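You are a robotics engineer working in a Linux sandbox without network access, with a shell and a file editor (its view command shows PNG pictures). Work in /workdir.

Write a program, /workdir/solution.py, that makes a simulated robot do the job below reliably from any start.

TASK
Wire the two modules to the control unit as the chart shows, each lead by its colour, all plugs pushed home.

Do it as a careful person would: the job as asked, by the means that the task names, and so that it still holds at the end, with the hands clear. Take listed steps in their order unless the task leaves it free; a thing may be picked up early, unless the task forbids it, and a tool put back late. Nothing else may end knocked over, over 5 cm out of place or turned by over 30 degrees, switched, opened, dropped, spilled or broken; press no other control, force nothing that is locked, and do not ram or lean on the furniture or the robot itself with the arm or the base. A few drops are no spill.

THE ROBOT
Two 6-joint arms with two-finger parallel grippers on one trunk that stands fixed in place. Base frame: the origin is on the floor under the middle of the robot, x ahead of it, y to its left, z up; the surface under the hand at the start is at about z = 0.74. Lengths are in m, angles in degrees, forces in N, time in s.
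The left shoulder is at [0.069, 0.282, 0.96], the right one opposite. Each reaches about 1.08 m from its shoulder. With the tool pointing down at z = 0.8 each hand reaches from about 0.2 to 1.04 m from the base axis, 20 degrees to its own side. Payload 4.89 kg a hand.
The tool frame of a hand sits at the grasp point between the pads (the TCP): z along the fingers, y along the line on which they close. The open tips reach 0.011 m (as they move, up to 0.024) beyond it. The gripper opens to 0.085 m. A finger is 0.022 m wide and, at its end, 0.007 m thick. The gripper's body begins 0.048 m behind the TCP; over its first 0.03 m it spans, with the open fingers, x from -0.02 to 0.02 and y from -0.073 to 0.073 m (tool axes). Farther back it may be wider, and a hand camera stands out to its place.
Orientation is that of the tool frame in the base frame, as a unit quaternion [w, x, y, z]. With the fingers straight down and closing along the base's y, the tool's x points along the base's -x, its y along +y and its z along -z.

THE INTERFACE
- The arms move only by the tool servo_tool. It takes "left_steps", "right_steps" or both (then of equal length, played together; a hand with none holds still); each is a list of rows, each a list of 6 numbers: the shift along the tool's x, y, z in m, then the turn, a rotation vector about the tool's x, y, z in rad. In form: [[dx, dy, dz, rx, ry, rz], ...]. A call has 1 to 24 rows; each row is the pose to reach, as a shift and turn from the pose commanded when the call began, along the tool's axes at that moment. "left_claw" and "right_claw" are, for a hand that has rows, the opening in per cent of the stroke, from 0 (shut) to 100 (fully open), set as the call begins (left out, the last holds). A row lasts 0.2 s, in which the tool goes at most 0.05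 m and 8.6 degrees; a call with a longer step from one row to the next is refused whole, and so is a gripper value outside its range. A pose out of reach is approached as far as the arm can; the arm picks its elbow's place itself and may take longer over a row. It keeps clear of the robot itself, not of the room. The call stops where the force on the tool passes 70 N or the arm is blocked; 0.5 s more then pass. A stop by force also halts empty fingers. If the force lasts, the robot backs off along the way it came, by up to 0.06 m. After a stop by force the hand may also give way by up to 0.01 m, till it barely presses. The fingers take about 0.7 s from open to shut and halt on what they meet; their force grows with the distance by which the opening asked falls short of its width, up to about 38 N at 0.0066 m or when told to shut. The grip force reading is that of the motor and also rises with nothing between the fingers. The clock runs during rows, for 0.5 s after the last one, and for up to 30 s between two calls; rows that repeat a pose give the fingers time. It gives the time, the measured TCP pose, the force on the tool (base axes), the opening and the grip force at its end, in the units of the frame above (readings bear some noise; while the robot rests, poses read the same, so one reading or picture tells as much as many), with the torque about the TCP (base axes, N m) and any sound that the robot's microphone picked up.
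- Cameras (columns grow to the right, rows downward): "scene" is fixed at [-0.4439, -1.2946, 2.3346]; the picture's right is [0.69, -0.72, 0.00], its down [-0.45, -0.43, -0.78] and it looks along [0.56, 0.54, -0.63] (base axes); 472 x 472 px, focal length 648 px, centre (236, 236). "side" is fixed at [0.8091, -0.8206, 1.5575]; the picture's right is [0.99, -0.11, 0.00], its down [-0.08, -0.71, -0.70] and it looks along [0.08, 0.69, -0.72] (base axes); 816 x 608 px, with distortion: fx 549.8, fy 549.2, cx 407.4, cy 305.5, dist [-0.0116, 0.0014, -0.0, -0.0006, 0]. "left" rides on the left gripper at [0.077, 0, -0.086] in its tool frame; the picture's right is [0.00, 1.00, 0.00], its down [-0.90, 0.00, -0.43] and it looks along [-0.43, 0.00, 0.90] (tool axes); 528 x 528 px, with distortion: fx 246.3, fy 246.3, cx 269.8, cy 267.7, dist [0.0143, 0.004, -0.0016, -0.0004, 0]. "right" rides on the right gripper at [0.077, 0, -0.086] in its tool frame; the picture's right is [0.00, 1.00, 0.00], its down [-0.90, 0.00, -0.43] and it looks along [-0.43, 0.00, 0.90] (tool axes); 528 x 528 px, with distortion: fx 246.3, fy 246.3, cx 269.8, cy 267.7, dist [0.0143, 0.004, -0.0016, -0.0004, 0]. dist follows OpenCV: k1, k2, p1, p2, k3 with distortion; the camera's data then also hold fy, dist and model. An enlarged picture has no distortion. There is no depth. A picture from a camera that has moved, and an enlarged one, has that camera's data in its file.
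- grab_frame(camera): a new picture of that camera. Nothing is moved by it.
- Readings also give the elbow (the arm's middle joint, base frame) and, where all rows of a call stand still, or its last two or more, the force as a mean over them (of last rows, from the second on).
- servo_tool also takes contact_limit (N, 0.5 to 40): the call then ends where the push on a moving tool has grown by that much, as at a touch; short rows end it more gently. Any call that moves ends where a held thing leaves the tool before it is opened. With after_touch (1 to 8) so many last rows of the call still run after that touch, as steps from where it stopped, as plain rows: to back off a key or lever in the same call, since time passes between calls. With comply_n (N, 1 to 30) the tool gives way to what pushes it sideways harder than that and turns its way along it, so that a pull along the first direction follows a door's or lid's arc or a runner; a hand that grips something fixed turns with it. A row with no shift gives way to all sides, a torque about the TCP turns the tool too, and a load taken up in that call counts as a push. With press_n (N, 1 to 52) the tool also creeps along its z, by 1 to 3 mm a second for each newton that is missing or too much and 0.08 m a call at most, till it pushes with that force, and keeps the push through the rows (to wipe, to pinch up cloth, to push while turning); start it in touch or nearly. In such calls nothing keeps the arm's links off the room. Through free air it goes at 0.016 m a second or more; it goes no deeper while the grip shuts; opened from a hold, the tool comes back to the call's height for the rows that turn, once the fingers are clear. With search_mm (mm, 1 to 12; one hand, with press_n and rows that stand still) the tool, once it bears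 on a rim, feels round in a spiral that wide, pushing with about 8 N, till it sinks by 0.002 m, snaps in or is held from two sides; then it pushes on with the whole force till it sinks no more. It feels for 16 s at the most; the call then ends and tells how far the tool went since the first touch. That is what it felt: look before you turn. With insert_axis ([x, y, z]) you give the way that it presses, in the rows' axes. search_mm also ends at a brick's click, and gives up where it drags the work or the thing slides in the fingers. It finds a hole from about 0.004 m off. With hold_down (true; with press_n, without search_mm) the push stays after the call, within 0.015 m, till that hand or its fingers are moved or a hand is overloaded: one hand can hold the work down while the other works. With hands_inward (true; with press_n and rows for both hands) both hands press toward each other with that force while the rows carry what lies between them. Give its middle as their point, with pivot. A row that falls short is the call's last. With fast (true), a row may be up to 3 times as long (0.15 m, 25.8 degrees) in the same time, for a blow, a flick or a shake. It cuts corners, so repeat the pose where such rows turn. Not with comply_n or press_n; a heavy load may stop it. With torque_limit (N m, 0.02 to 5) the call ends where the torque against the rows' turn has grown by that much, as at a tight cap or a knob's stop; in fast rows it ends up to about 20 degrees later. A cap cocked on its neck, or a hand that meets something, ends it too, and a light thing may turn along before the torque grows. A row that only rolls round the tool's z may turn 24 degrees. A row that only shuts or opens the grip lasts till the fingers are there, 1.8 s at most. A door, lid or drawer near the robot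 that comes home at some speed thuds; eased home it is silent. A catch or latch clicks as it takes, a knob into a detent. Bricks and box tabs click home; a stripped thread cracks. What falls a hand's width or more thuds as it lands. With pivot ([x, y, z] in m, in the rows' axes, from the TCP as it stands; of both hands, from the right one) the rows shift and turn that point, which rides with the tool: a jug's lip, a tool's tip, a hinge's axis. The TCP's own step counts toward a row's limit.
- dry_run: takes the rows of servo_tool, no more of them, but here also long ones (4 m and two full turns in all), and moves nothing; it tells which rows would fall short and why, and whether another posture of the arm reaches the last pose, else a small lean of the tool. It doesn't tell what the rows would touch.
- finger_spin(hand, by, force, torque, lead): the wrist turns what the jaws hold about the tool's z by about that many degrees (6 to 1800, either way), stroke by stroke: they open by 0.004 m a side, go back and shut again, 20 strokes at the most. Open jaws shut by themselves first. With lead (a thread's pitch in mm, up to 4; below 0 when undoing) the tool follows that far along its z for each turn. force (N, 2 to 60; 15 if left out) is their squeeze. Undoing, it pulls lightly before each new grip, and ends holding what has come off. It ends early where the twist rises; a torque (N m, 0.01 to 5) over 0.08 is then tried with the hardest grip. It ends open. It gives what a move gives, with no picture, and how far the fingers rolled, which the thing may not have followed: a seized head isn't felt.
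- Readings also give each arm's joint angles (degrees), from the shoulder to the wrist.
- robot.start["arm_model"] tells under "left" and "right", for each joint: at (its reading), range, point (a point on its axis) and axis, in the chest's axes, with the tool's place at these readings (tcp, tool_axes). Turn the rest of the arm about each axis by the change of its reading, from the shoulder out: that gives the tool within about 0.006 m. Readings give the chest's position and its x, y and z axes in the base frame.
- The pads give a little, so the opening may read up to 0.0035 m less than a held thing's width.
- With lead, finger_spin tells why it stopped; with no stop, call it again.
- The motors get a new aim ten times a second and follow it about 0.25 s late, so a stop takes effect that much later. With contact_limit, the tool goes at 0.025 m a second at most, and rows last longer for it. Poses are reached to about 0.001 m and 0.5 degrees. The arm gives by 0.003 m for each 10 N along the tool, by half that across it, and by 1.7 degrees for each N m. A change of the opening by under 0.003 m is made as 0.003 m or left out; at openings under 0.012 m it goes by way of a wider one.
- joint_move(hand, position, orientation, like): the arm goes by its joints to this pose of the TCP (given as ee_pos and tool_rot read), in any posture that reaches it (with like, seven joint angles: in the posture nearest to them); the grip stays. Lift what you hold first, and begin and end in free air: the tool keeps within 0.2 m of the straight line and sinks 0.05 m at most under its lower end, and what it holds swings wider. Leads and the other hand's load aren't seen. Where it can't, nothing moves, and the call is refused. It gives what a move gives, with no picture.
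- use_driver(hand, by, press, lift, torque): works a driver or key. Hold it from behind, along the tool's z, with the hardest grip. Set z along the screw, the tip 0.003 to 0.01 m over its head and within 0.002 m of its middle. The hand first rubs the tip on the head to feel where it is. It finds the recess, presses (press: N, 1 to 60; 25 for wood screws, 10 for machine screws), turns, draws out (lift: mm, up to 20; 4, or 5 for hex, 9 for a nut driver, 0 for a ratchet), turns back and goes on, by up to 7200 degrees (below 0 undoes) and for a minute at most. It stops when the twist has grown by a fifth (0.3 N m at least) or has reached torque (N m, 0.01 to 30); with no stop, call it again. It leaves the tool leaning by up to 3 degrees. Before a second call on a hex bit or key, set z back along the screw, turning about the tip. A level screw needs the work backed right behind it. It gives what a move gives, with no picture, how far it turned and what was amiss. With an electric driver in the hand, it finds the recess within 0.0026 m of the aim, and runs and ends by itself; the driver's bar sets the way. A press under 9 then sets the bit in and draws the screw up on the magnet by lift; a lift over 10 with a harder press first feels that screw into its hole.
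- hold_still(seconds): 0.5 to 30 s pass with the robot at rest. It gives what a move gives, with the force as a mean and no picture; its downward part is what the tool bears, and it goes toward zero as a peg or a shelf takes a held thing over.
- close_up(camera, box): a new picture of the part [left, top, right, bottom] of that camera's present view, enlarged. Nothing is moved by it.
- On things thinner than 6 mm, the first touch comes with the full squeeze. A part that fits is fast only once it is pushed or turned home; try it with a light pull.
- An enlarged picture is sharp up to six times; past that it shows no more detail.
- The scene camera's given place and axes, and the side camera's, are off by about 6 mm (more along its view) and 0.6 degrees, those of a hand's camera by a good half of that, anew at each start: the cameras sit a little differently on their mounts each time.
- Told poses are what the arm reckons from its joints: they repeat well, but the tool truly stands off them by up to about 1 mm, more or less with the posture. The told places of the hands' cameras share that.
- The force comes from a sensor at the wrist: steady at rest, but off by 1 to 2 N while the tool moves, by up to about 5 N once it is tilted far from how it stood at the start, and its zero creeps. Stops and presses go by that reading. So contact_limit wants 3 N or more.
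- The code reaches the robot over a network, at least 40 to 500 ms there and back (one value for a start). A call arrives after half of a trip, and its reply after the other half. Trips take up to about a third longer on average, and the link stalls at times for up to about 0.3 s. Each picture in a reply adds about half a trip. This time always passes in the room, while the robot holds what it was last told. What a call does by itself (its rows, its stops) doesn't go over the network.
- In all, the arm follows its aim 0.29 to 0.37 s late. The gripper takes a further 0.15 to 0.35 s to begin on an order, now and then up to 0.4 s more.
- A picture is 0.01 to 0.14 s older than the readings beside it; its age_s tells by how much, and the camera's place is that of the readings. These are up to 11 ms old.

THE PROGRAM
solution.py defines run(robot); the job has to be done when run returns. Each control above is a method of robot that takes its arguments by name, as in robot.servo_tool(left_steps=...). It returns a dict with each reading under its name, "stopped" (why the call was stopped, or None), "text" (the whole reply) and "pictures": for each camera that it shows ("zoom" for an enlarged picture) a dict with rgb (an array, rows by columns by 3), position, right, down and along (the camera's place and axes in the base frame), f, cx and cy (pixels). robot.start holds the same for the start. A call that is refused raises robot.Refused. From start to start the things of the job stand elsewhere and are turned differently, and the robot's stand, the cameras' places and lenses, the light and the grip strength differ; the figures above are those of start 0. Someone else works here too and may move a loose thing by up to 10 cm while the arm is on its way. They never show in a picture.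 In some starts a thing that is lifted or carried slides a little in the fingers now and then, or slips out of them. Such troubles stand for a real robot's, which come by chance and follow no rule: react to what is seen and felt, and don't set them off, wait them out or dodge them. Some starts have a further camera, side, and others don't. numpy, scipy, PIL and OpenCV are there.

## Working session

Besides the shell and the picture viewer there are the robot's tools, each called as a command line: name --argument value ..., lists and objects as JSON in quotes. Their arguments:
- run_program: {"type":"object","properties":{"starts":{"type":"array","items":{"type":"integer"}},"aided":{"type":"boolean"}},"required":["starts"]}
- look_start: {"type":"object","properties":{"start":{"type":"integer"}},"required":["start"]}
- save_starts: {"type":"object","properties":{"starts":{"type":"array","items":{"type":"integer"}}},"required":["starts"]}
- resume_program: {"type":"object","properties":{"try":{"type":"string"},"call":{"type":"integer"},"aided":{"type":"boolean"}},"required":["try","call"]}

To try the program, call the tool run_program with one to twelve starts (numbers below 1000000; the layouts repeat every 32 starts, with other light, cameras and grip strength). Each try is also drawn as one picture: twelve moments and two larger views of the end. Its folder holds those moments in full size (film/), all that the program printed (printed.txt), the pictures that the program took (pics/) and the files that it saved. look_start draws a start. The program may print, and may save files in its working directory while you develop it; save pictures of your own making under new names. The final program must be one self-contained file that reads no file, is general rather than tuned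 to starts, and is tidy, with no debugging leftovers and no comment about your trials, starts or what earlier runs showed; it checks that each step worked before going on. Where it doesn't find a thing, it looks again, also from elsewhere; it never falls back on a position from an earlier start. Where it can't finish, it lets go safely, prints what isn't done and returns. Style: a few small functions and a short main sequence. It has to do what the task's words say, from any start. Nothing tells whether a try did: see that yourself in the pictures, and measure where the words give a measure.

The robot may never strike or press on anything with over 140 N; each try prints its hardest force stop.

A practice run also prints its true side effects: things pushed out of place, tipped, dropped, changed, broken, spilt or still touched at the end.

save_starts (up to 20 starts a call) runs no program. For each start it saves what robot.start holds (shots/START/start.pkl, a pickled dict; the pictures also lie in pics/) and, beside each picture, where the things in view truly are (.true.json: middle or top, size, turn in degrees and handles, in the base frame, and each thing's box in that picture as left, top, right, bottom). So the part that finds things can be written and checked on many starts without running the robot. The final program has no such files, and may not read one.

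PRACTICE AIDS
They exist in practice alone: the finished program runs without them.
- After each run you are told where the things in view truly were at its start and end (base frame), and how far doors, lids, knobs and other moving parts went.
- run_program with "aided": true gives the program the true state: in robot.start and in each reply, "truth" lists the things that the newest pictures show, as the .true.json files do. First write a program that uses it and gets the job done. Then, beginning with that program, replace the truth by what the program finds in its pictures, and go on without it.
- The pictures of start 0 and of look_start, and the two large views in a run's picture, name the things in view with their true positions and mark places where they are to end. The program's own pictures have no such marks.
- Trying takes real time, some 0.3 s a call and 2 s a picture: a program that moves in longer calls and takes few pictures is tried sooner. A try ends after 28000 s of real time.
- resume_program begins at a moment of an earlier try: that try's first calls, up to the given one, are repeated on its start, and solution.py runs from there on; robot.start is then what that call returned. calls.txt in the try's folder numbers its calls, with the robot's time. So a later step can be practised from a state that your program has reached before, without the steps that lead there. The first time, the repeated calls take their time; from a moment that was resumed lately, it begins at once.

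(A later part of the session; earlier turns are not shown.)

```bash
cd /workdir && cat src/2_vision.py
```

```text
# ---------------------------------------------------------------- pictures

class View:
    """A picture of a hand camera. The mount error is how that camera sits off its told place."""

    def __init__(self, picture, mount_error, gripper=()):
        self.rgb = picture["rgb"].astype(np.float32)
        self.lens = picture
        self.mount_error = mount_error
        self.gripper = list(gripper)  # the corners of its parts
        self.told = pose(picture["position"])
        self.told[:3, :3] = np.column_stack([picture["right"], picture["down"], picture["along"]])

    @property
    def pose(self):
        return self.told @ twist(self.mount_error)

    def pixels(self, points, frame=None):
        """Where points fall in the picture; the frame takes them into the camera's."""
        seen = apply(inverse(self.pose) if frame is None else frame, points)
        x, y = np.moveaxis(seen[..., :2] / np.maximum(seen[..., 2:], 0.01), -1, 0)
        k1, k2, p1, p2, k3 = self.lens.get("dist", np.zeros(5))
        r2 = np.minimum(x * x + y * y, 3)
        stretch = 1 + r2 * (k1 + r2 * (k2 + r2 * k3))
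        u = x * stretch + 2 * p1 * x * y + p2 * (r2 + 2 * x * x)
        v = y * stretch + 2 * p2 * x * y + p1 * (r2 + 2 * y * y)
        return np.stack([self.lens["f"] * u + self.lens["cx"],
                         self.lens.get("fy", self.lens["f"]) * v + self.lens["cy"]], -1)

    def colours(self, pixels):
        """The colours at these pixels, NaN outside of the picture."""
        where = [pixels[..., 1] - 0.5, pixels[..., 0] - 0.5]
        return np.stack([map_coordinates(self.rgb[..., k], where, order=1, cval=np.nan) for k in range(3)], -1)

    def clear_of(self, things):
        """Which pixels show neither the gripper nor these things, each given by its corners."""
        clear = np.ones(self.rgb.shape[:2], np.uint8)
        for corners in self.gripper + things:
            cv2.fillConvexPoly(clear, cv2.convexHull(np.clip(self.pixels(corners), -9000, 9000).astype(np.int32)), 0)
        return clear

    def shows_lead(self, points, colours=("blue", "orange", "red")):
        """Which of these points appear in the colour of a lead."""
        seen = self.colours(self.pixels(points))
        return np.any([painted(seen, colour) for colour in colours], axis=0)

    def point_at(self, pixel, height):
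        """Where the line of sight through a pixel meets a level plane."""
        camera = self.pose
        ray = camera[:3, :3] @ [pixel[0] - self.lens["cx"], pixel[1] - self.lens["cy"], self.lens["f"]]
        return camera[:3, 3] + ray * (height - camera[2, 3]) / ray[2]


def strength(rgb, colour):
    """A channel in which that colour stands out from grey."""
    r, g, b = np.moveaxis(rgb, -1, 0)
    return {"blue": b - r, "red": r - g, "orange": r - b, "black": -(r + g + b) / 3}[colour]


def painted(rgb, colour, grey=150):
    """Which pixels have that colour; black is judged against the brightness of grey."""
    r, g, b = np.moveaxis(rgb, -1, 0)
    return {"blue": (b - r > 0.4 * b + 8) & (b > g),
            "red": (r - g > 0.45 * r + 8) & (g - b < 0.13 * r + 4),
            "orange": (r - b > 0.45 * r + 8) & (g - b > 0.17 * r + 4) & (g < 0.83 * r),
            "black": rgb.max(-1) < 0.48 * grey}[colour]


# ---------------------------------------------------------------- fitting outlines to pictures

def find_edges(view, frame, outline, reach):
    """Looks across an outline for the edges of its paint.

    An outline holds points, their tangents, their outward directions and their colours.
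    Returns the points whose edge was seen, the edges' pixels, their normals and the metres per pixel.
    """
    points, tangents, outwards, colours = outline
    pixels = view.pixels(points, frame)
    along = view.pixels(points + 1e-4 * tangents, frame) - pixels
    normals = unit(along[:, ::-1] * [1, -1] + 1e-9)
    normals *= np.sign(((view.pixels(points + 1e-4 * outwards, frame) - pixels) * normals).sum(1))[:, None]
    scale = max(apply(frame, points)[:, 2].mean(), 0.05) / view.lens["f"]
    steps = np.arange(-reach / scale - 4, reach / scale + 4, 0.5)
    profiles = view.colours(pixels[:, None] + steps[:, None] * normals[:, None])
    found, offsets = np.zeros(len(points), bool), np.zeros(len(points))
    for colour in set(colours):
        rows = np.flatnonzero(colours == colour)
        level = strength(profiles[rows], colour)
        inside, outside = profiles[rows, :-10], profiles[rows, 10:]
        drop = np.nan_to_num(level[:, :-10] - level[:, 10:])
        drop *= painted(inside, colour, 1.4 * outside.mean(-1))
        best = (drop * (1 - 0.4 * np.abs(steps[5:-5] / steps[0]))).argmax(1)
        window = best[:, None] + np.arange(11)
        slopes = np.clip(-np.diff(np.nan_to_num(np.take_along_axis(level, window, 1))), 1e-3, None) ** 2
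        offsets[rows] = (slopes * (steps[window[:, :-1]] + 0.25)).sum(1) / slopes.sum(1)
        found[rows] = drop[np.arange(len(rows)), best] > (18 if colour == "black" else 30)
    return points[found], (pixels + offsets[:, None] * normals)[found], normals[found], scale


def fit(sights, spread, reaches, starts=None):
    """Adjusts values, about zero within their spread, till the outlines lie on their edges.

    A sight is a view, a function from the values to the thing's pose in that camera's frame
    and a function from that pose to the thing's outline. Starts are poses at which the edges are sought first.
    Returns the values and, for each sight, the share of the outline that matches.
    """
    def misses(values):
        return [((view.pixels(points, frame(values)) - pixels) * normals).sum(1) * scale
                for (view, frame, _), (points, pixels, normals, scale) in zip(sights, edges)]

    def residuals(scaled):
        off = np.concatenate(misses(scaled * spread)) / (reach / 6)
        return np.r_[off if starts else np.sign(off) * np.sqrt(np.log1p(off ** 2)), scaled]

    scaled = np.zeros(len(spread))
    for reach in reaches:
        frames = starts or [frame(scaled * spread) for _, frame, _ in sights]
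        outlines = [outline(frame) for (_, _, outline), frame in zip(sights, frames)]
        edges = [find_edges(sight[0], frame, outline, reach) for sight, frame, outline in zip(sights, frames, outlines)]
        scaled, starts = least_squares(residuals, scaled, method="lm", max_nfev=6 * len(spread) + 6).x, None
    shares = [(np.abs(off) < max(0.0002, 0.7 * edge[3])).sum() / len(outline[0])
              for off, edge, outline in zip(misses(scaled * spread), edges, outlines)]
    return scaled * spread, shares


# ---------------------------------------------------------------- boxes

def label_outline(name):
    """The outline of the socket labels on a box's face and top."""
    rows = []
    for (y, colour), (middle, across, up) in product(LABELS[name].values(), (FRONT_LABEL, TOP_LABEL)):
        for out, along in ((across, up), (-across, up), (up, across), (-up, across)):
            rows += [(middle + [0, y, 0] + out + t * along, unit(along), unit(out), colour)
                     for t in np.linspace(-0.85, 0.85, 9)]
    return tuple(np.array(column) for column in zip(*rows))


def box_guesses(view, name):
    """Poses of a box that would explain a red patch in the picture, the best first."""
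    points, _, outwards, colours = label_outline(name)
    count, _, stats, middles = cv2.connectedComponentsWithStats(painted(view.rgb, "red").astype(np.uint8))
    guesses = []
    for patch in np.flatnonzero(stats[1:count, cv2.CC_STAT_AREA] > 120) + 1:
        for label, yaw, dy in product((FRONT_LABEL, TOP_LABEL), range(-30, 31, 5), (-0.004, 0, 0.004)):
            middle = view.point_at(middles[patch], BENCH + label[0, 2])
            box = pose(middle, yaw) @ pose(-label[0] - [0, LABELS[name]["+"][0] + dy, 0])
            inside, outside = (view.colours(view.pixels(apply(box, points + d * outwards))) for d in (-0.004, 0.004))
            score = sum((painted(inside, c) & ~painted(outside, c))[colours == c].sum() for c in set(colours))
            guesses.append((score, box))
    return [box for _, box in sorted(guesses, key=lambda guess: -guess[0])]


def fit_box(view, name, guess, reaches=(0.005, 0.003, 0.0015, 0.001)):
    """A box's pose as that view shows it, and how well it matches."""
    def moved(values):
        return guess @ twist(np.r_[values[:3], 0, 0, values[3]])

    outline, to_camera = label_outline(name), inverse(view.pose)
    sight = (view, lambda values: to_camera @ moved(values), lambda _: outline)
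    values, shares = fit([sight], np.array([0.01, 0.01, 0.001, 0.05]), reaches)
    return moved(values), shares[0]


def calibrate(boxes, sightings, mount_errors):
    """Refines the boxes' poses and the cameras' mount errors, in place; tells how well each sighting matches.

    A sighting is a view, a box's name and the pose that this view alone gives for it.
    """
    def box(values, name):
        x, y, yaw = values[12:].reshape(-1, 3)[list(boxes).index(name)]
        return placed(boxes[name], [*boxes[name][:2, 3], BENCH]) @ twist([x, y, 0, 0, 0, yaw])

    def sight(view, name):
        start = 0 if view.mount_error is mount_errors[0] else 6
        outline = label_outline(name)
        return view, lambda values: inverse(view.told @ twist(values[start:start + 6])) @ box(values, name), \
            lambda _: outline

    sights = [sight(view, name) for view, name, _ in sightings]
    spread = np.r_[([0.004] * 3 + [0.007] * 3) * 2, [0.01, 0.01, 0.05] * len(boxes)]
    starts = [inverse(view.pose) @ seen for view, _, seen in sightings]
    values, shares = fit(sights, spread, (0.003, 0.003, 0.0015, 0.0015), starts)
    boxes.update({name: box(values, name) for name in boxes})
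    mount_errors[0][:], mount_errors[1][:] = values[:6], values[6:12]
    return shares


# ---------------------------------------------------------------- plugs

# How far a plug may be off a guess, in its own frame: shifts, then roll, pitch and yaw.
LYING = (0.004, 0.004, 0.0007, 0.03, 0.03, 0.2)
ANYHOW = (0.004, 0.004, 0.004, 0.2, 0.2, 0.2)
HELD = (0.002, 0.001, 0.002, 0.008, 0.008, 0.008)
SLIPPED = (0.004, 0.001, 0.004, 0.008, 0.1, 0.008)
SEATED = (0.004, 0.0005, 0.0005, 0.02, 0.02, 0.02)


def plug_outline(frame, colour, body=BODY, held=False):
    """The silhouette of a plug's body and boot; the frame is its pose in the camera's.

    The long sides of a held plug lie in the shade of the pads and are left out.
    """
    eye, core, axes, rows = inverse(frame)[:3, 3], body - ROUNDING, np.eye(3), []
    for axis, first, second in product(range(held, 3), (-1, 1), (-1, 1)):
        faces = np.array([first * axes[(axis + 1) % 3], second * axes[(axis + 2) % 3]])
        corner = faces.sum(0) * core
        if np.prod(faces @ (eye - corner) + 1e-9) < 0:
            out = unit(np.cross(axes[axis], eye - corner))
            out *= np.sign(out @ faces.sum(0))
            near_end = corner[0] * eye[0] > core[0] ** 2
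            hidden = 0 if not near_end else 0.6 if corner[0] < 0 else 0.9  # behind the boot or the nose
            rows += [(corner + t * core * axes[axis] + ROUNDING * out, axes[axis], out, colour)
                     for t in np.linspace(-0.95, 0.95, 12) if abs(t) > hidden]
    for side, t in product((-1, 1), (0.35, 0.55, 0.75)):
        x, radius = BOOT[0] + t * (BOOT[1] - BOOT[0])
        out = side * unit(np.cross(axes[0], eye))
        rows.append((x * axes[0] + radius * out, axes[0], out, colour))
    return tuple(np.array(column) for column in zip(*rows))


def fit_plug(view, colour, guess, spread, body=BODY, held=False):
    """A plug's pose as that view shows it, and how well it matches."""
    seen = inverse(view.pose) @ guess
    sight = (view, lambda values: seen @ twist(values), lambda frame: plug_outline(frame, colour, body, held))
    values, shares = fit([sight], np.array(spread), (0.004, 0.002, 0.001, 0.0006))
    return guess @ twist(values), shares[0]


def best_of(fits):
    return max(fits, key=lambda result: result[1], default=(None, 0))


def plug_guess(view, mask, colour, middle):
    """The flat-lying plug near that point which explains a mask best."""
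    def inked(points):
        u, v = np.moveaxis(np.clip(view.pixels(points), 0, len(mask) - 1).astype(int), -1, 0)
        return mask[v, u].mean(-1)

    shifts = grid(*[(-0.005, -0.0025, 0, 0.0025, 0.005)] * 2, [0])[:, None]
    tail, nose = grid(np.linspace(-0.034, -0.018, 6), [0], [0]), grid([0.023, 0.028], [-0.003, 0.003], [0])
    best = (-np.inf, None)
    for yaw in range(0, 360, 10):
        plug = pose(middle, yaw)
        points, _, outwards, _ = plug_outline(inverse(view.pose) @ plug, colour)
        inside, outside, on_tail, on_nose = (inked(apply(plug, part) + shifts) for part in
                                             (points - 0.002 * outwards, points + 0.002 * outwards, tail, nose))
        scores = inside - outside + 0.4 * on_tail - 0.2 * on_nose
        if scores.max() > best[0]:
            best = scores.max(), placed(plug, middle + shifts[scores.argmax(), 0])
    return best


def level_plane(area, height):
    """Points a millimetre apart over an area (x and y ranges)."""
    xs, ys = (np.arange(low, high, 0.001) for low, high in area)
    return np.stack(np.meshgrid(xs, ys, [height], indexing="ij"), -1)[:, :, 0]


def spot_plugs(view, colour, area, hidden):
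    """The plugs of a colour that lie in an area (x and y ranges), each with how well it matches.

    Hidden lists the corners of things that are to be left out.
    """
    plane = level_plane(area, BENCH + BODY[2])
    if min(plane.shape[:2]) < 20:
        return []
    clear, pixels = view.clear_of(hidden), (view.pixels(plane) - 0.5).astype(np.float32)
    on_bench = cv2.remap(clear, pixels, None, cv2.INTER_NEAREST) > 0
    if not on_bench.any():
        return []
    grey = np.median(cv2.remap(view.rgb, pixels, None, cv2.INTER_NEAREST)[on_bench])
    mask = (painted(view.rgb, colour, grey) * clear).astype(np.float32)
    own = (cv2.remap(mask, pixels, None, cv2.INTER_LINEAR) > 0.4).astype(np.uint8)
    others = view.shows_lead(plane, {"blue", "orange", "red"} - {colour}).astype(np.uint8)
    covered = cv2.morphologyEx(own, cv2.MORPH_CLOSE, np.ones((10, 10))) & cv2.dilate(others, np.ones((5, 5)))
    from_above = np.pad(own | covered, 1)
    thickness = cv2.GaussianBlur(cv2.distanceTransform(from_above, cv2.DIST_L2, 5)[1:-1, 1:-1], (0, 0), 2)
    plugs = []
    for _ in range(12):
        row, column = np.unravel_index(thickness.argmax(), thickness.shape)
        if thickness[row, column] < 5:
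            break
        cv2.circle(thickness, (int(column), int(row)), 17 + int(thickness[row, column]) // 2, 0, -1)
        score, guess = plug_guess(view, mask, colour, plane[row, column])
        if score > 0.55:
            plug, share = fit_plug(view, colour, guess, LYING)
            if share > 0.4 and all(apart(plug, other) > 0.014 for other, _ in plugs):
                plugs.append((plug, share))
    return plugs


def spot_cables(view, points, hidden):
    """For each colour, which of these points show it. Hidden lists the corners of things to be left out."""
    pixels = view.pixels(points)
    seen, (u, v) = view.colours(pixels), np.clip(pixels, 0, len(view.rgb) - 1).astype(int).T
    clear = view.clear_of(hidden)[v, u] > 0
    grey = 0.75 * np.nanmedian(seen[clear]) if clear.any() else 0
    return {colour: painted(seen, colour, grey) & clear for colour in NOSE}


def trace_cable(plug, own, cables):
    """Places (x, y) a centimetre apart along a lead, from its plug on.

    Own and cables are the places that show its colour and any colour: it may run under other leads.
    """
    own, cables = KDTree(own), KDTree(cables)
    path, course = list(apply(plug, grid((0, -0.01, -0.02), [0], [0]))[:, :2]), heading(plug) + 180
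    turns = np.arange(-28, 29, 4)
    while len(path) < 30:
        rays = path[-1] + directions(course + turns)[:, None] * np.linspace(0.003, 0.024, 12)[:, None]
        on_own, on_any = (np.exp(-(tree.query(rays)[0] / 0.002) ** 2).mean(1) for tree in (own, cables))
        scores = on_own + 0.5 * on_any - 0.003 * np.abs(turns)
        if scores.max() < 0.3:
            break
        course += turns[scores.argmax()]
        path.append(path[-1] + 0.01 * directions(course))


def spot_overhang(view, colour, edge, y):
    """Where a lead leaves the bench without coming back: a pose on it that heads outward, or None."""
    plane = level_plane(((edge - 0.15, edge + 0.05), (y - 0.25, y + 0.25)), BENCH + CABLE / 2)
    mask = cv2.morphologyEx(view.shows_lead(plane, [colour]).astype(np.uint8), cv2.MORPH_CLOSE, np.ones((5, 5)))
    count, parts = cv2.connectedComponents(mask[:175])
    for part in range(1, count):
        own = parts == part
        crossings = cv2.connectedComponents(own[-1:].astype(np.uint8))[0] - 1
        if crossings == 1 and own[:145].any() and not own[:, [0, -1]].any():
            point = plane[174][own[-1]].mean(0)
            near = plane[(mask > 0) & (np.linalg.norm(plane - point, axis=-1) < 0.02)] - point
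            along = np.linalg.svd(near, full_matrices=False)[2][0]
            return pose(point, bearings(along * -np.sign(along[0])))
    return None
```

```bash
cd /workdir && cat src/3_robot.py
```

```text
# ---------------------------------------------------------------- hands

class Hand:
    """An arm with its gripper and camera."""

    def __init__(self, robot, side):
        self.robot, self.side = robot, side
        self.name = "left" if side == LEFT else "right"
        self.shoulder = np.add(robot.start["chest position"], robot.start["arm_model"][self.name]["point"][0])
        self.mount_error = np.zeros(6)
        self.plug = None  # the held plug's pose in the tool frame
        self.other = None
        self.read(robot.start)
        self.camera = View(robot.start["pictures"][self.name], self.mount_error)
        self.mount = inverse(self.pose) @ self.camera.told

    def read(self, reply):
        w, x, y, z = reply[self.name + "_tool_rot"]
        self.pose = twist(np.r_[reply[self.name + "_ee_pos"], Rotation.from_quat([x, y, z, w]).as_rotvec()])
        self.force = np.array(reply[self.name + "_contact_force"])
        self.width = reply[self.name + "_grip_width"]
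        self.snapped = "snap" in reply["text"]
        self.moment = np.array(reply[self.name + "_moment"])  # DEV

    def play(self, rows, opening=None, **options):
        """One call of rows; tells why it was stopped, if it was."""
        options = {key: value for key, value in options.items() if value is not None}
        options[self.name + "_steps"] = [[float(value) for value in row] for row in rows]
        if opening is not None:
            options[self.name + "_claw"] = min(100.0, 100 * opening / STROKE)
        try:
            reply = self.robot.servo_tool(**options)
        except self.robot.Refused as refusal:
            raise Retry(f"a move was refused: {refusal}") from None
        self.read(reply)
        self.other.read(reply)
        if reply["stopped"]: note("   STOP", self.name, reply["stopped"][:60], self.force)  # DEV
        return reply["stopped"]

    def follow(self, path, opening=None, **options):
        """Plays a path of tool poses; tells why it was stopped, if it was."""
        for first in range(0, len(path), 24):
            here = inverse(self.pose)
            stopped = self.play([untwist(here @ frame) for frame in path[first:first + 24]], opening, **options)
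            if stopped:
                return stopped
        return None

    def move(self, *goals, opening=None, step=0.045, **options):
        """Goes through these tool poses in free air, and back again if something holds the hand."""
        path = [self.pose]
        for goal in goals:
            path += poses_between(path[-1], goal, step)
        stopped = self.follow(path[1:], opening, **options)
        if "force" in (stopped or "") or np.linalg.norm(self.force) > 15:
            reached = int(np.argmin([np.linalg.norm(frame - self.pose) for frame in path]))
            note("   CAUGHT", self.name, self.force, reached, len(path))  # DEV
            self.follow(path[reached::-1])
            raise Caught(f"the {self.name} hand was caught on its way")
        if stopped or np.linalg.norm(self.pose[:3, 3] - path[-1][:3, 3]) > 0.008:
            raise Retry(stopped or f"the {self.name} arm fell short of its goal")

    def feel_to(self, goal):
        """Goes slowly to a pose nearby, and no further than to a touch."""
        if self.follow(poses_between(self.pose, goal, 0.01), contact_limit=4):
            self.shift([0, 0, 0.001])

    def shift(self, offset, **options):
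        """Shifts the commanded pose by an offset in base axes; tells why it was stopped, if it was."""
        count = int(np.linalg.norm(offset) / 0.02) + 1
        local = self.pose[:3, :3].T @ offset
        return self.play([np.r_[local * min(1, (k + 1) / count), 0, 0, 0] for k in range(count + 1)], **options)

    def travel(self, goal, opening=None):
        """Goes to a pose over the top of everything on the bench, unless it is close by."""
        way = untwist(inverse(self.pose) @ goal)
        if apart(self.pose, goal) < 0.04 and np.linalg.norm(way[3:]) < 0.4:
            if np.abs(way).max() > 0.003:
                self.move(goal, opening=opening)
            return
        up = [placed(frame, [*frame[:2, 3], max(frame[2, 3], TRAVEL_HEIGHT)]) for frame in (self.pose, goal)]
        if self.pose[2, 3] < TRAVEL_HEIGHT - 0.03 and opening is not None and opening > self.width + 0.02:
            self.move(up[0])
        self.move(*up, goal, opening=opening)

    def go(self, goal, opening=None):
        """Travels to a pose after the other hand has made room."""
        self.make_room(goal)
        self.travel(goal, opening)

    def make_room(self, goal):
        if self.other.plug is None and self.side * (goal[1, 3] - self.other.pose[1, 3]) < 0.45:
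            self.other.park()

    def grip(self, opening):
        self.play([np.zeros(6)] * 3, opening)

    def park(self):
        self.travel(tool_down((0.55, 0.5 * self.side, BENCH + 0.27)))

    def look(self, point=None, radius=0.0):
        """A picture: the whole one, or enlarged to a radius round a point."""
        if point is None:
            picture = self.robot.grab_frame(camera=self.name)["pictures"][self.name]
        else:
            to_camera = inverse(self.pose @ self.mount @ twist(self.mount_error))
            size = len(self.camera.rgb)
            half = np.clip(self.camera.lens["f"] * radius / max(apply(to_camera, point)[2], 0.05), size / 12, size / 2)
            middle = np.clip(self.camera.pixels(point, to_camera), half, size - half)
            box = [float(value) for value in (*(middle - half), *(middle + half))]
            picture = self.robot.close_up(camera=self.name, box=box)["pictures"]["zoom"]
        return View(picture, self.mount_error, [apply(self.pose, part) for part in gripper_parts(self.width)])

    def aimed_at(self, point, distance, yaw, tilt):
        """The tool pose that has a point at that distance, a little above the middle of the picture."""
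        tool = tool_down(yaw=yaw, tilt=tilt)
        return placed(tool, point - apply(tool @ self.mount, [0, -0.15 * distance, distance]))

    def reaches(self, tool):
        """Whether the arm takes that pose with a bent elbow and with room at the wrist."""
        wrist = apply(tool, [0, 0, -0.242]) - self.shoulder
        offset = 0.134  # of the wrist from the plane of the arm
        pan = np.arctan2(wrist[1], wrist[0]) + self.side * np.arcsin(offset / max(np.hypot(*wrist[:2]), offset))
        forearm_end = wrist - 0.1 * unit(np.cross(tool[:3, 2], [-np.sin(pan), np.cos(pan), 0]))
        return forearm_end @ forearm_end < 0.803 ** 2 + offset ** 2 and abs(tool_yaw(tool) - np.degrees(pan)) < 160


def tool_yaw(tool):
    return np.degrees(np.arctan2(-tool[0, 1], tool[1, 1]))


def poses_between(start, goal, step):
    """Tool poses from start to goal; the wrist turns the way that keeps clear of its end stops."""
    yaws = tool_yaw(start), tool_yaw(goal)
    first, last = (pose(yaw=-yaw) @ placed(frame, 0) for yaw, frame in zip(yaws, (start, goal)))
    lean, shift = untwist(inverse(first) @ last), goal[:3, 3] - start[:3, 3]
    turn = abs(yaws[1] - yaws[0]) + np.degrees(np.linalg.norm(lean))
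    count = int(np.ceil(max(np.linalg.norm(shift) / step, turn / 7.5, 1e-6)))
    return [pose(start[:3, 3] + t * shift, yaws[0] + t * (yaws[1] - yaws[0])) @ first @ twist(t * lean)
            for t in np.arange(1, count + 1) / count]


def gripper_points(opening):
    """Points on the outside of the gripper, in the tool frame; the first eight are the fingertips'."""
    sections = [(FINGER_TIP, 0.011, opening / 2), (FINGER_TIP, 0.011, opening / 2 + 0.0075),
                (0.004, 0.011, opening / 2 + 0.011), (-0.012, 0.014, opening / 2 + 0.019),
                (-0.028, 0.018, opening / 2 + 0.036), (-0.055, 0.02, 0.068), (-0.075, 0.022, 0.07),
                (-0.085, 0.04, 0.045)]
    parts = [grid((-x, x), (-y, y), [z]) for z, x, y in sections]
    camera = grid((0.06, 0.11), (-0.022, 0.022), (-0.075, -0.12))
    socket_block = grid([-0.065], (-0.025, 0.025), (-0.08, -0.14))
    return np.concatenate(parts + [camera, socket_block])


def gripper_parts(opening):
    """The corners of the gripper's pads, links and body, as they hide things from its camera."""
    inner, tip = opening / 2 - 0.001, FINGER_TIP - 0.012 * (opening / STROKE) ** 3
    pad = np.r_[grid((-0.012, 0.011), (inner, inner + 0.01), [tip]),
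                grid((-0.012, 0.012), (inner, inner + 0.016), [tip - 0.04])]
    links = np.r_[grid((-0.02, 0.012), (inner - 0.003, inner + 0.025), [tip - 0.035]),
                  grid((-0.03, 0.018), (0.015, 0.075), [-0.055])]
    body = grid((-0.03, 0.01), (-0.06, 0.06), (-0.048, -0.07))
    return [pad, links, pad * [1, -1, 1], links * [1, -1, 1], body]


# ---------------------------------------------------------------- the bench

class End:
    """One end of a lead: where its plug was seen or is sought, and the socket that it goes to."""

    def __init__(self, colour, side, box, socket):
        self.colour, self.side, self.box, self.socket = colour, side, box, socket
        self.pose = self.other = self.hand = None
        self.seen = self.home = False
        self.layer = 0  # the higher, the later it was laid over other leads

    def __str__(self):
        return f"{self.colour} plug for {self.box} {self.socket}"

    @property
    def loose(self):
        return not self.home and self.hand is None

    @property
    def held(self):
        """The plug's pose in the fingers of its hand."""
        return self.hand.pose @ self.hand.plug

    def swap(self, twin):
        """Exchanges the plugs that are meant by two ends."""
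        self.pose, self.layer, twin.pose, twin.layer = twin.pose, twin.layer, self.pose, self.layer

    def seat(self, box):
        """The plug's pose when it is home in a box with that pose."""
        return box @ pose((-BODY[0], LABELS[self.box][self.socket][0], SOCKET_HEIGHT))


class Bench:
    """The hands and what they have seen."""

    def __init__(self, robot):
        self.hands = {side: Hand(robot, side) for side in (LEFT, RIGHT)}
        self.hands[LEFT].other, self.hands[RIGHT].other = self.hands[RIGHT], self.hands[LEFT]
        self.boxes, self.overviews, self.edge, self.leads = {}, {}, None, []
        for colour, left, right in CHART:
            ends = End(colour, LEFT, *left), End(colour, RIGHT, *right)
            ends[0].other, ends[1].other = ends[1], ends[0]
            self.leads.append(ends)
        self.ends = [end for lead in self.leads for end in lead]

    @property
    def middle(self):
        return (self.boxes["A"][1, 3] + self.boxes["B"][1, 3]) / 2

    @property
    def wired(self):
        return [lead for lead in self.leads if all(end.home for end in lead)]

    def seat(self, end):
        return end.seat(self.boxes[end.box])

    def free_hands(self, near):
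        """The empty hands, the one on the side of that pose first."""
        hands = [hand for hand in self.hands.values() if hand.plug is None]
        return sorted(hands, key=lambda hand: -hand.side * (near[1, 3] - self.middle))

    def lying(self, but=None):
        """The loose plugs whose places are known."""
        return [end for end in self.ends if end.loose and end.seen and end is not but]

    def face(self, low, high):
        """The x of the foremost face between two values of y, or else of the nearest box."""
        gaps = {name: max(box[1, 3] - 0.1 - max(low, high), min(low, high) - box[1, 3] - 0.1, 0)
                for name, box in self.boxes.items()}
        return min(self.corners(name)[:, 0].min() for name in gaps if gaps[name] == min(gaps.values()))

    def corners(self, name, margin=0.0):
        depth, width, height = BOX_SIZE[name]
        return apply(self.boxes[name], grid((-margin, depth), (-width / 2 - margin, width / 2 + margin), (0, height)))

    def gap(self, points):
        """The least distance of these points from the boxes."""
        def from_box(name):
            depth, width, height = BOX_SIZE[name]
            from_middle = apply(inverse(self.boxes[name]), points) - [depth / 2, 0, 0]
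            beyond = np.abs(from_middle) - [depth / 2, width / 2, height]
            return np.linalg.norm(np.maximum(beyond, 0), axis=1).min()

        return min(from_box(name) for name in self.boxes)

    def outside_bow(self, lead, places):
        """How far these places (x, y) lie outside the bow that a lead makes between its sockets."""
        left, right = (self.seat(end)[:2, 3] for end in lead)
        middle, half = (left + right) / 2, (left - right) / 2
        depth = np.sqrt(max(2 * (LENGTH[lead[0].colour] / np.pi) ** 2 - half @ half, 1e-4))
        angles = np.linspace(0, np.pi, 60)[:, None]
        bow = middle + np.cos(angles) * half - np.sin(angles) * [depth, 0]
        inside = np.hypot(np.minimum(places[:, 0] - middle[0], 0) / depth, (places[:, 1] - middle[1]) / half[1]) < 1
        return np.linalg.norm(places[:, None] - bow, axis=-1).min(1) * np.where(inside, -1, 1)


def search_box(boxes, view, name):
    """A box's pose in a view, or None. It has to stand in a row with the known boxes, as the modules look alike."""
    def in_row(box):
        return all(0.17 < (known[1, 3] - box[1, 3]) / (row.index(name) - row.index(other)) < 0.43
                   for other, known in boxes.items() if other != name)

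    row = list(LABELS)
    box, share = best_of(fit_box(view, name, guess) for guess in list(filter(in_row, box_guesses(view, name)))[:4])
    if share < 0.8: note("  search_box", name, None if box is None else show(box), round(share, 2))  # DEV
    return box if share > 0.35 else None


def find_boxes(bench):
    """Finds the three boxes, then looks at them from several sides to calibrate the cameras."""
    boxes, sightings = bench.boxes, []
    boxes.clear()
    for side, module in ((LEFT, "A"), (RIGHT, "B")):
        hand = bench.hands[side]
        hand.mount_error[:] = 0
        for x, y in product((0.85, 0.75, 0.95), (0.12, 0.25, 0.0)):
            hand.go(hand.aimed_at((x, side * y, BENCH + 0.06), 0.33, 0, 25), STROKE)
            view = hand.look()
            if "unit" not in boxes and (box := search_box(boxes, view, "unit")) is not None:
                boxes["unit"] = box
            if "unit" in boxes and (box := search_box(boxes, view, module)) is not None:
                boxes[module] = box
                break
        else:
            raise Retry(f"module {module} or the control unit wasn't found")
        for name, yaw, tilt in ((module, 35, 30), (module, 0, 10), (module, -35, 30), ("unit", -15 * side, 30)):
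            middle = apply(boxes[name], (0, 0, 0.065))
            hand.go(hand.aimed_at(middle, 0.26, heading(boxes[name]) + yaw, tilt))
            view = hand.look(middle, 0.12)
            if (box := search_box(boxes, view, name)) is not None:
                boxes[name] = box
                sightings.append((view, name, box))
    shares = calibrate(boxes, sightings, [hand.mount_error for hand in bench.hands.values()])
    note("calibrated", np.round(shares, 2), {n: show(b) for n, b in bench.boxes.items()}, [np.round(h.mount_error * 1000, 1) for h in bench.hands.values()])  # DEV
    if sum(share > 0.15 for share in shares) < 7:
        raise Retry("the views of the boxes don't agree")
    for end in bench.ends:
        x, y = (0.03, 0.44 * SHORT_LEADS[end.colour]) if end.colour in SHORT_LEADS else (-0.12, 0.29 * end.side)
        end.pose = pose((bench.face(-1, 1) + x, bench.middle + y, BENCH))


def find_edge(view, y):
    """The x of the bench's front edge: where the dark floor ends."""
    xs = np.arange(0.5, 0.72, 0.002)
    pixels = view.pixels(grid(xs, y + np.linspace(-0.1, 0.1, 21), [BENCH]))
    level = np.median(view.colours(pixels).mean(-1).reshape(len(xs), -1), axis=1)
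    return xs[np.nan_to_num(level[3:] - level[:-3]).argmax() + 2]


def plugs_in(bench, view, colour, around, reach):
    """The loose plugs of a colour that a view shows within reach of a point."""
    hidden = [bench.corners(name, 0.002) for name in bench.boxes]
    hidden += [apply(bench.seat(end), grid((-0.022, 0.015), (-0.01, 0.01), (-0.009, 0.009)))
               for end in bench.ends if end.home and end.colour == colour]
    front = bench.edge + 0.002 if colour == "black" else bench.edge - 0.02
    area = ((max(front, around[0] - reach), min(bench.face(-1, 1) + 0.28, around[0] + reach)),
            (max(bench.middle - 0.7, around[1] - reach), min(bench.middle + 0.7, around[1] + reach)))
    return spot_plugs(view, colour, area, hidden)


def match(bench, found, reach, least_share):
    """Tells for the loose ends which of the found plugs, listed by colour, is theirs."""
    matches = {}
    for colour, plugs in found.items():
        ends = [end for end in bench.ends if end.colour == colour and end.loose]
        plugs = [(plug, share) for plug, share in plugs if share > least_share]
        costs = np.reshape([np.sqrt(apart(end.pose, plug)) - 0.6 * share if apart(end.pose, plug) < reach else 9
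                            for end in ends for plug, share in plugs], (len(ends), len(plugs)))
        matches.update({ends[row]: plugs[column][0] for row, column in zip(*linear_sum_assignment(costs))
                        if costs[row, column] < 9})
    return matches


def survey(bench, wanted):
    """Looks over the bench, from more and more places, till these ends are seen. Returns those that weren't."""
    spots = [(hand, pose((bench.face(-1, 1) - x, bench.middle + side * y, BENCH)))
             for side, hand in bench.hands.items() if hand.plug is None
             for x, y in ((0.08, 0.27), (-0.06, 0.48), (0.05, 0.03), (0.17, 0.48), (0.19, 0.15))]
    found = {end.colour: [] for end in bench.ends if end.loose}
    missing, matches, looked = [end for end in wanted if end.loose], {}, []
    while missing and spots:
        spots.sort(key=lambda spot: min(apart(spot[1], end.pose) for end in missing))
        hand, spot = spots.pop(0)
        hand.go(hand.aimed_at(spot[:3, 3], 0.32, 0, 0), STROKE)
        view = hand.look()
        if hand not in looked:
            bench.overviews[hand.side] = view
        looked.append(hand)
        bench.edge = bench.edge or find_edge(view, spot[1, 3])
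        for colour, plugs in found.items():
            plugs = sorted(plugs + plugs_in(bench, view, colour, spot[:3, 3], 0.32), key=lambda plug: -plug[1])
            found[colour] = [(plug, share) for k, (plug, share) in enumerate(plugs)
                             if all(apart(plug, better) > 0.02 for better, _ in plugs[:k])]
        matches = match(bench, found, 0.22 + 0.03 * len(looked), max(0.45, 0.65 - 0.05 * len(looked)))
        missing = [end for end in wanted if end.loose and end not in matches]
    if missing:
        matches = match(bench, found, 2, 0.45)
    for end, plug in matches.items():
        end.pose, end.seen = plug, True
    note("survey", len(looked), [str(e) for e in missing], {c: [(show(p), round(s, 2)) for p, s in f] for c, f in found.items() if f})  # DEV
    return [end for end in wanted if end.loose and end not in matches]
```

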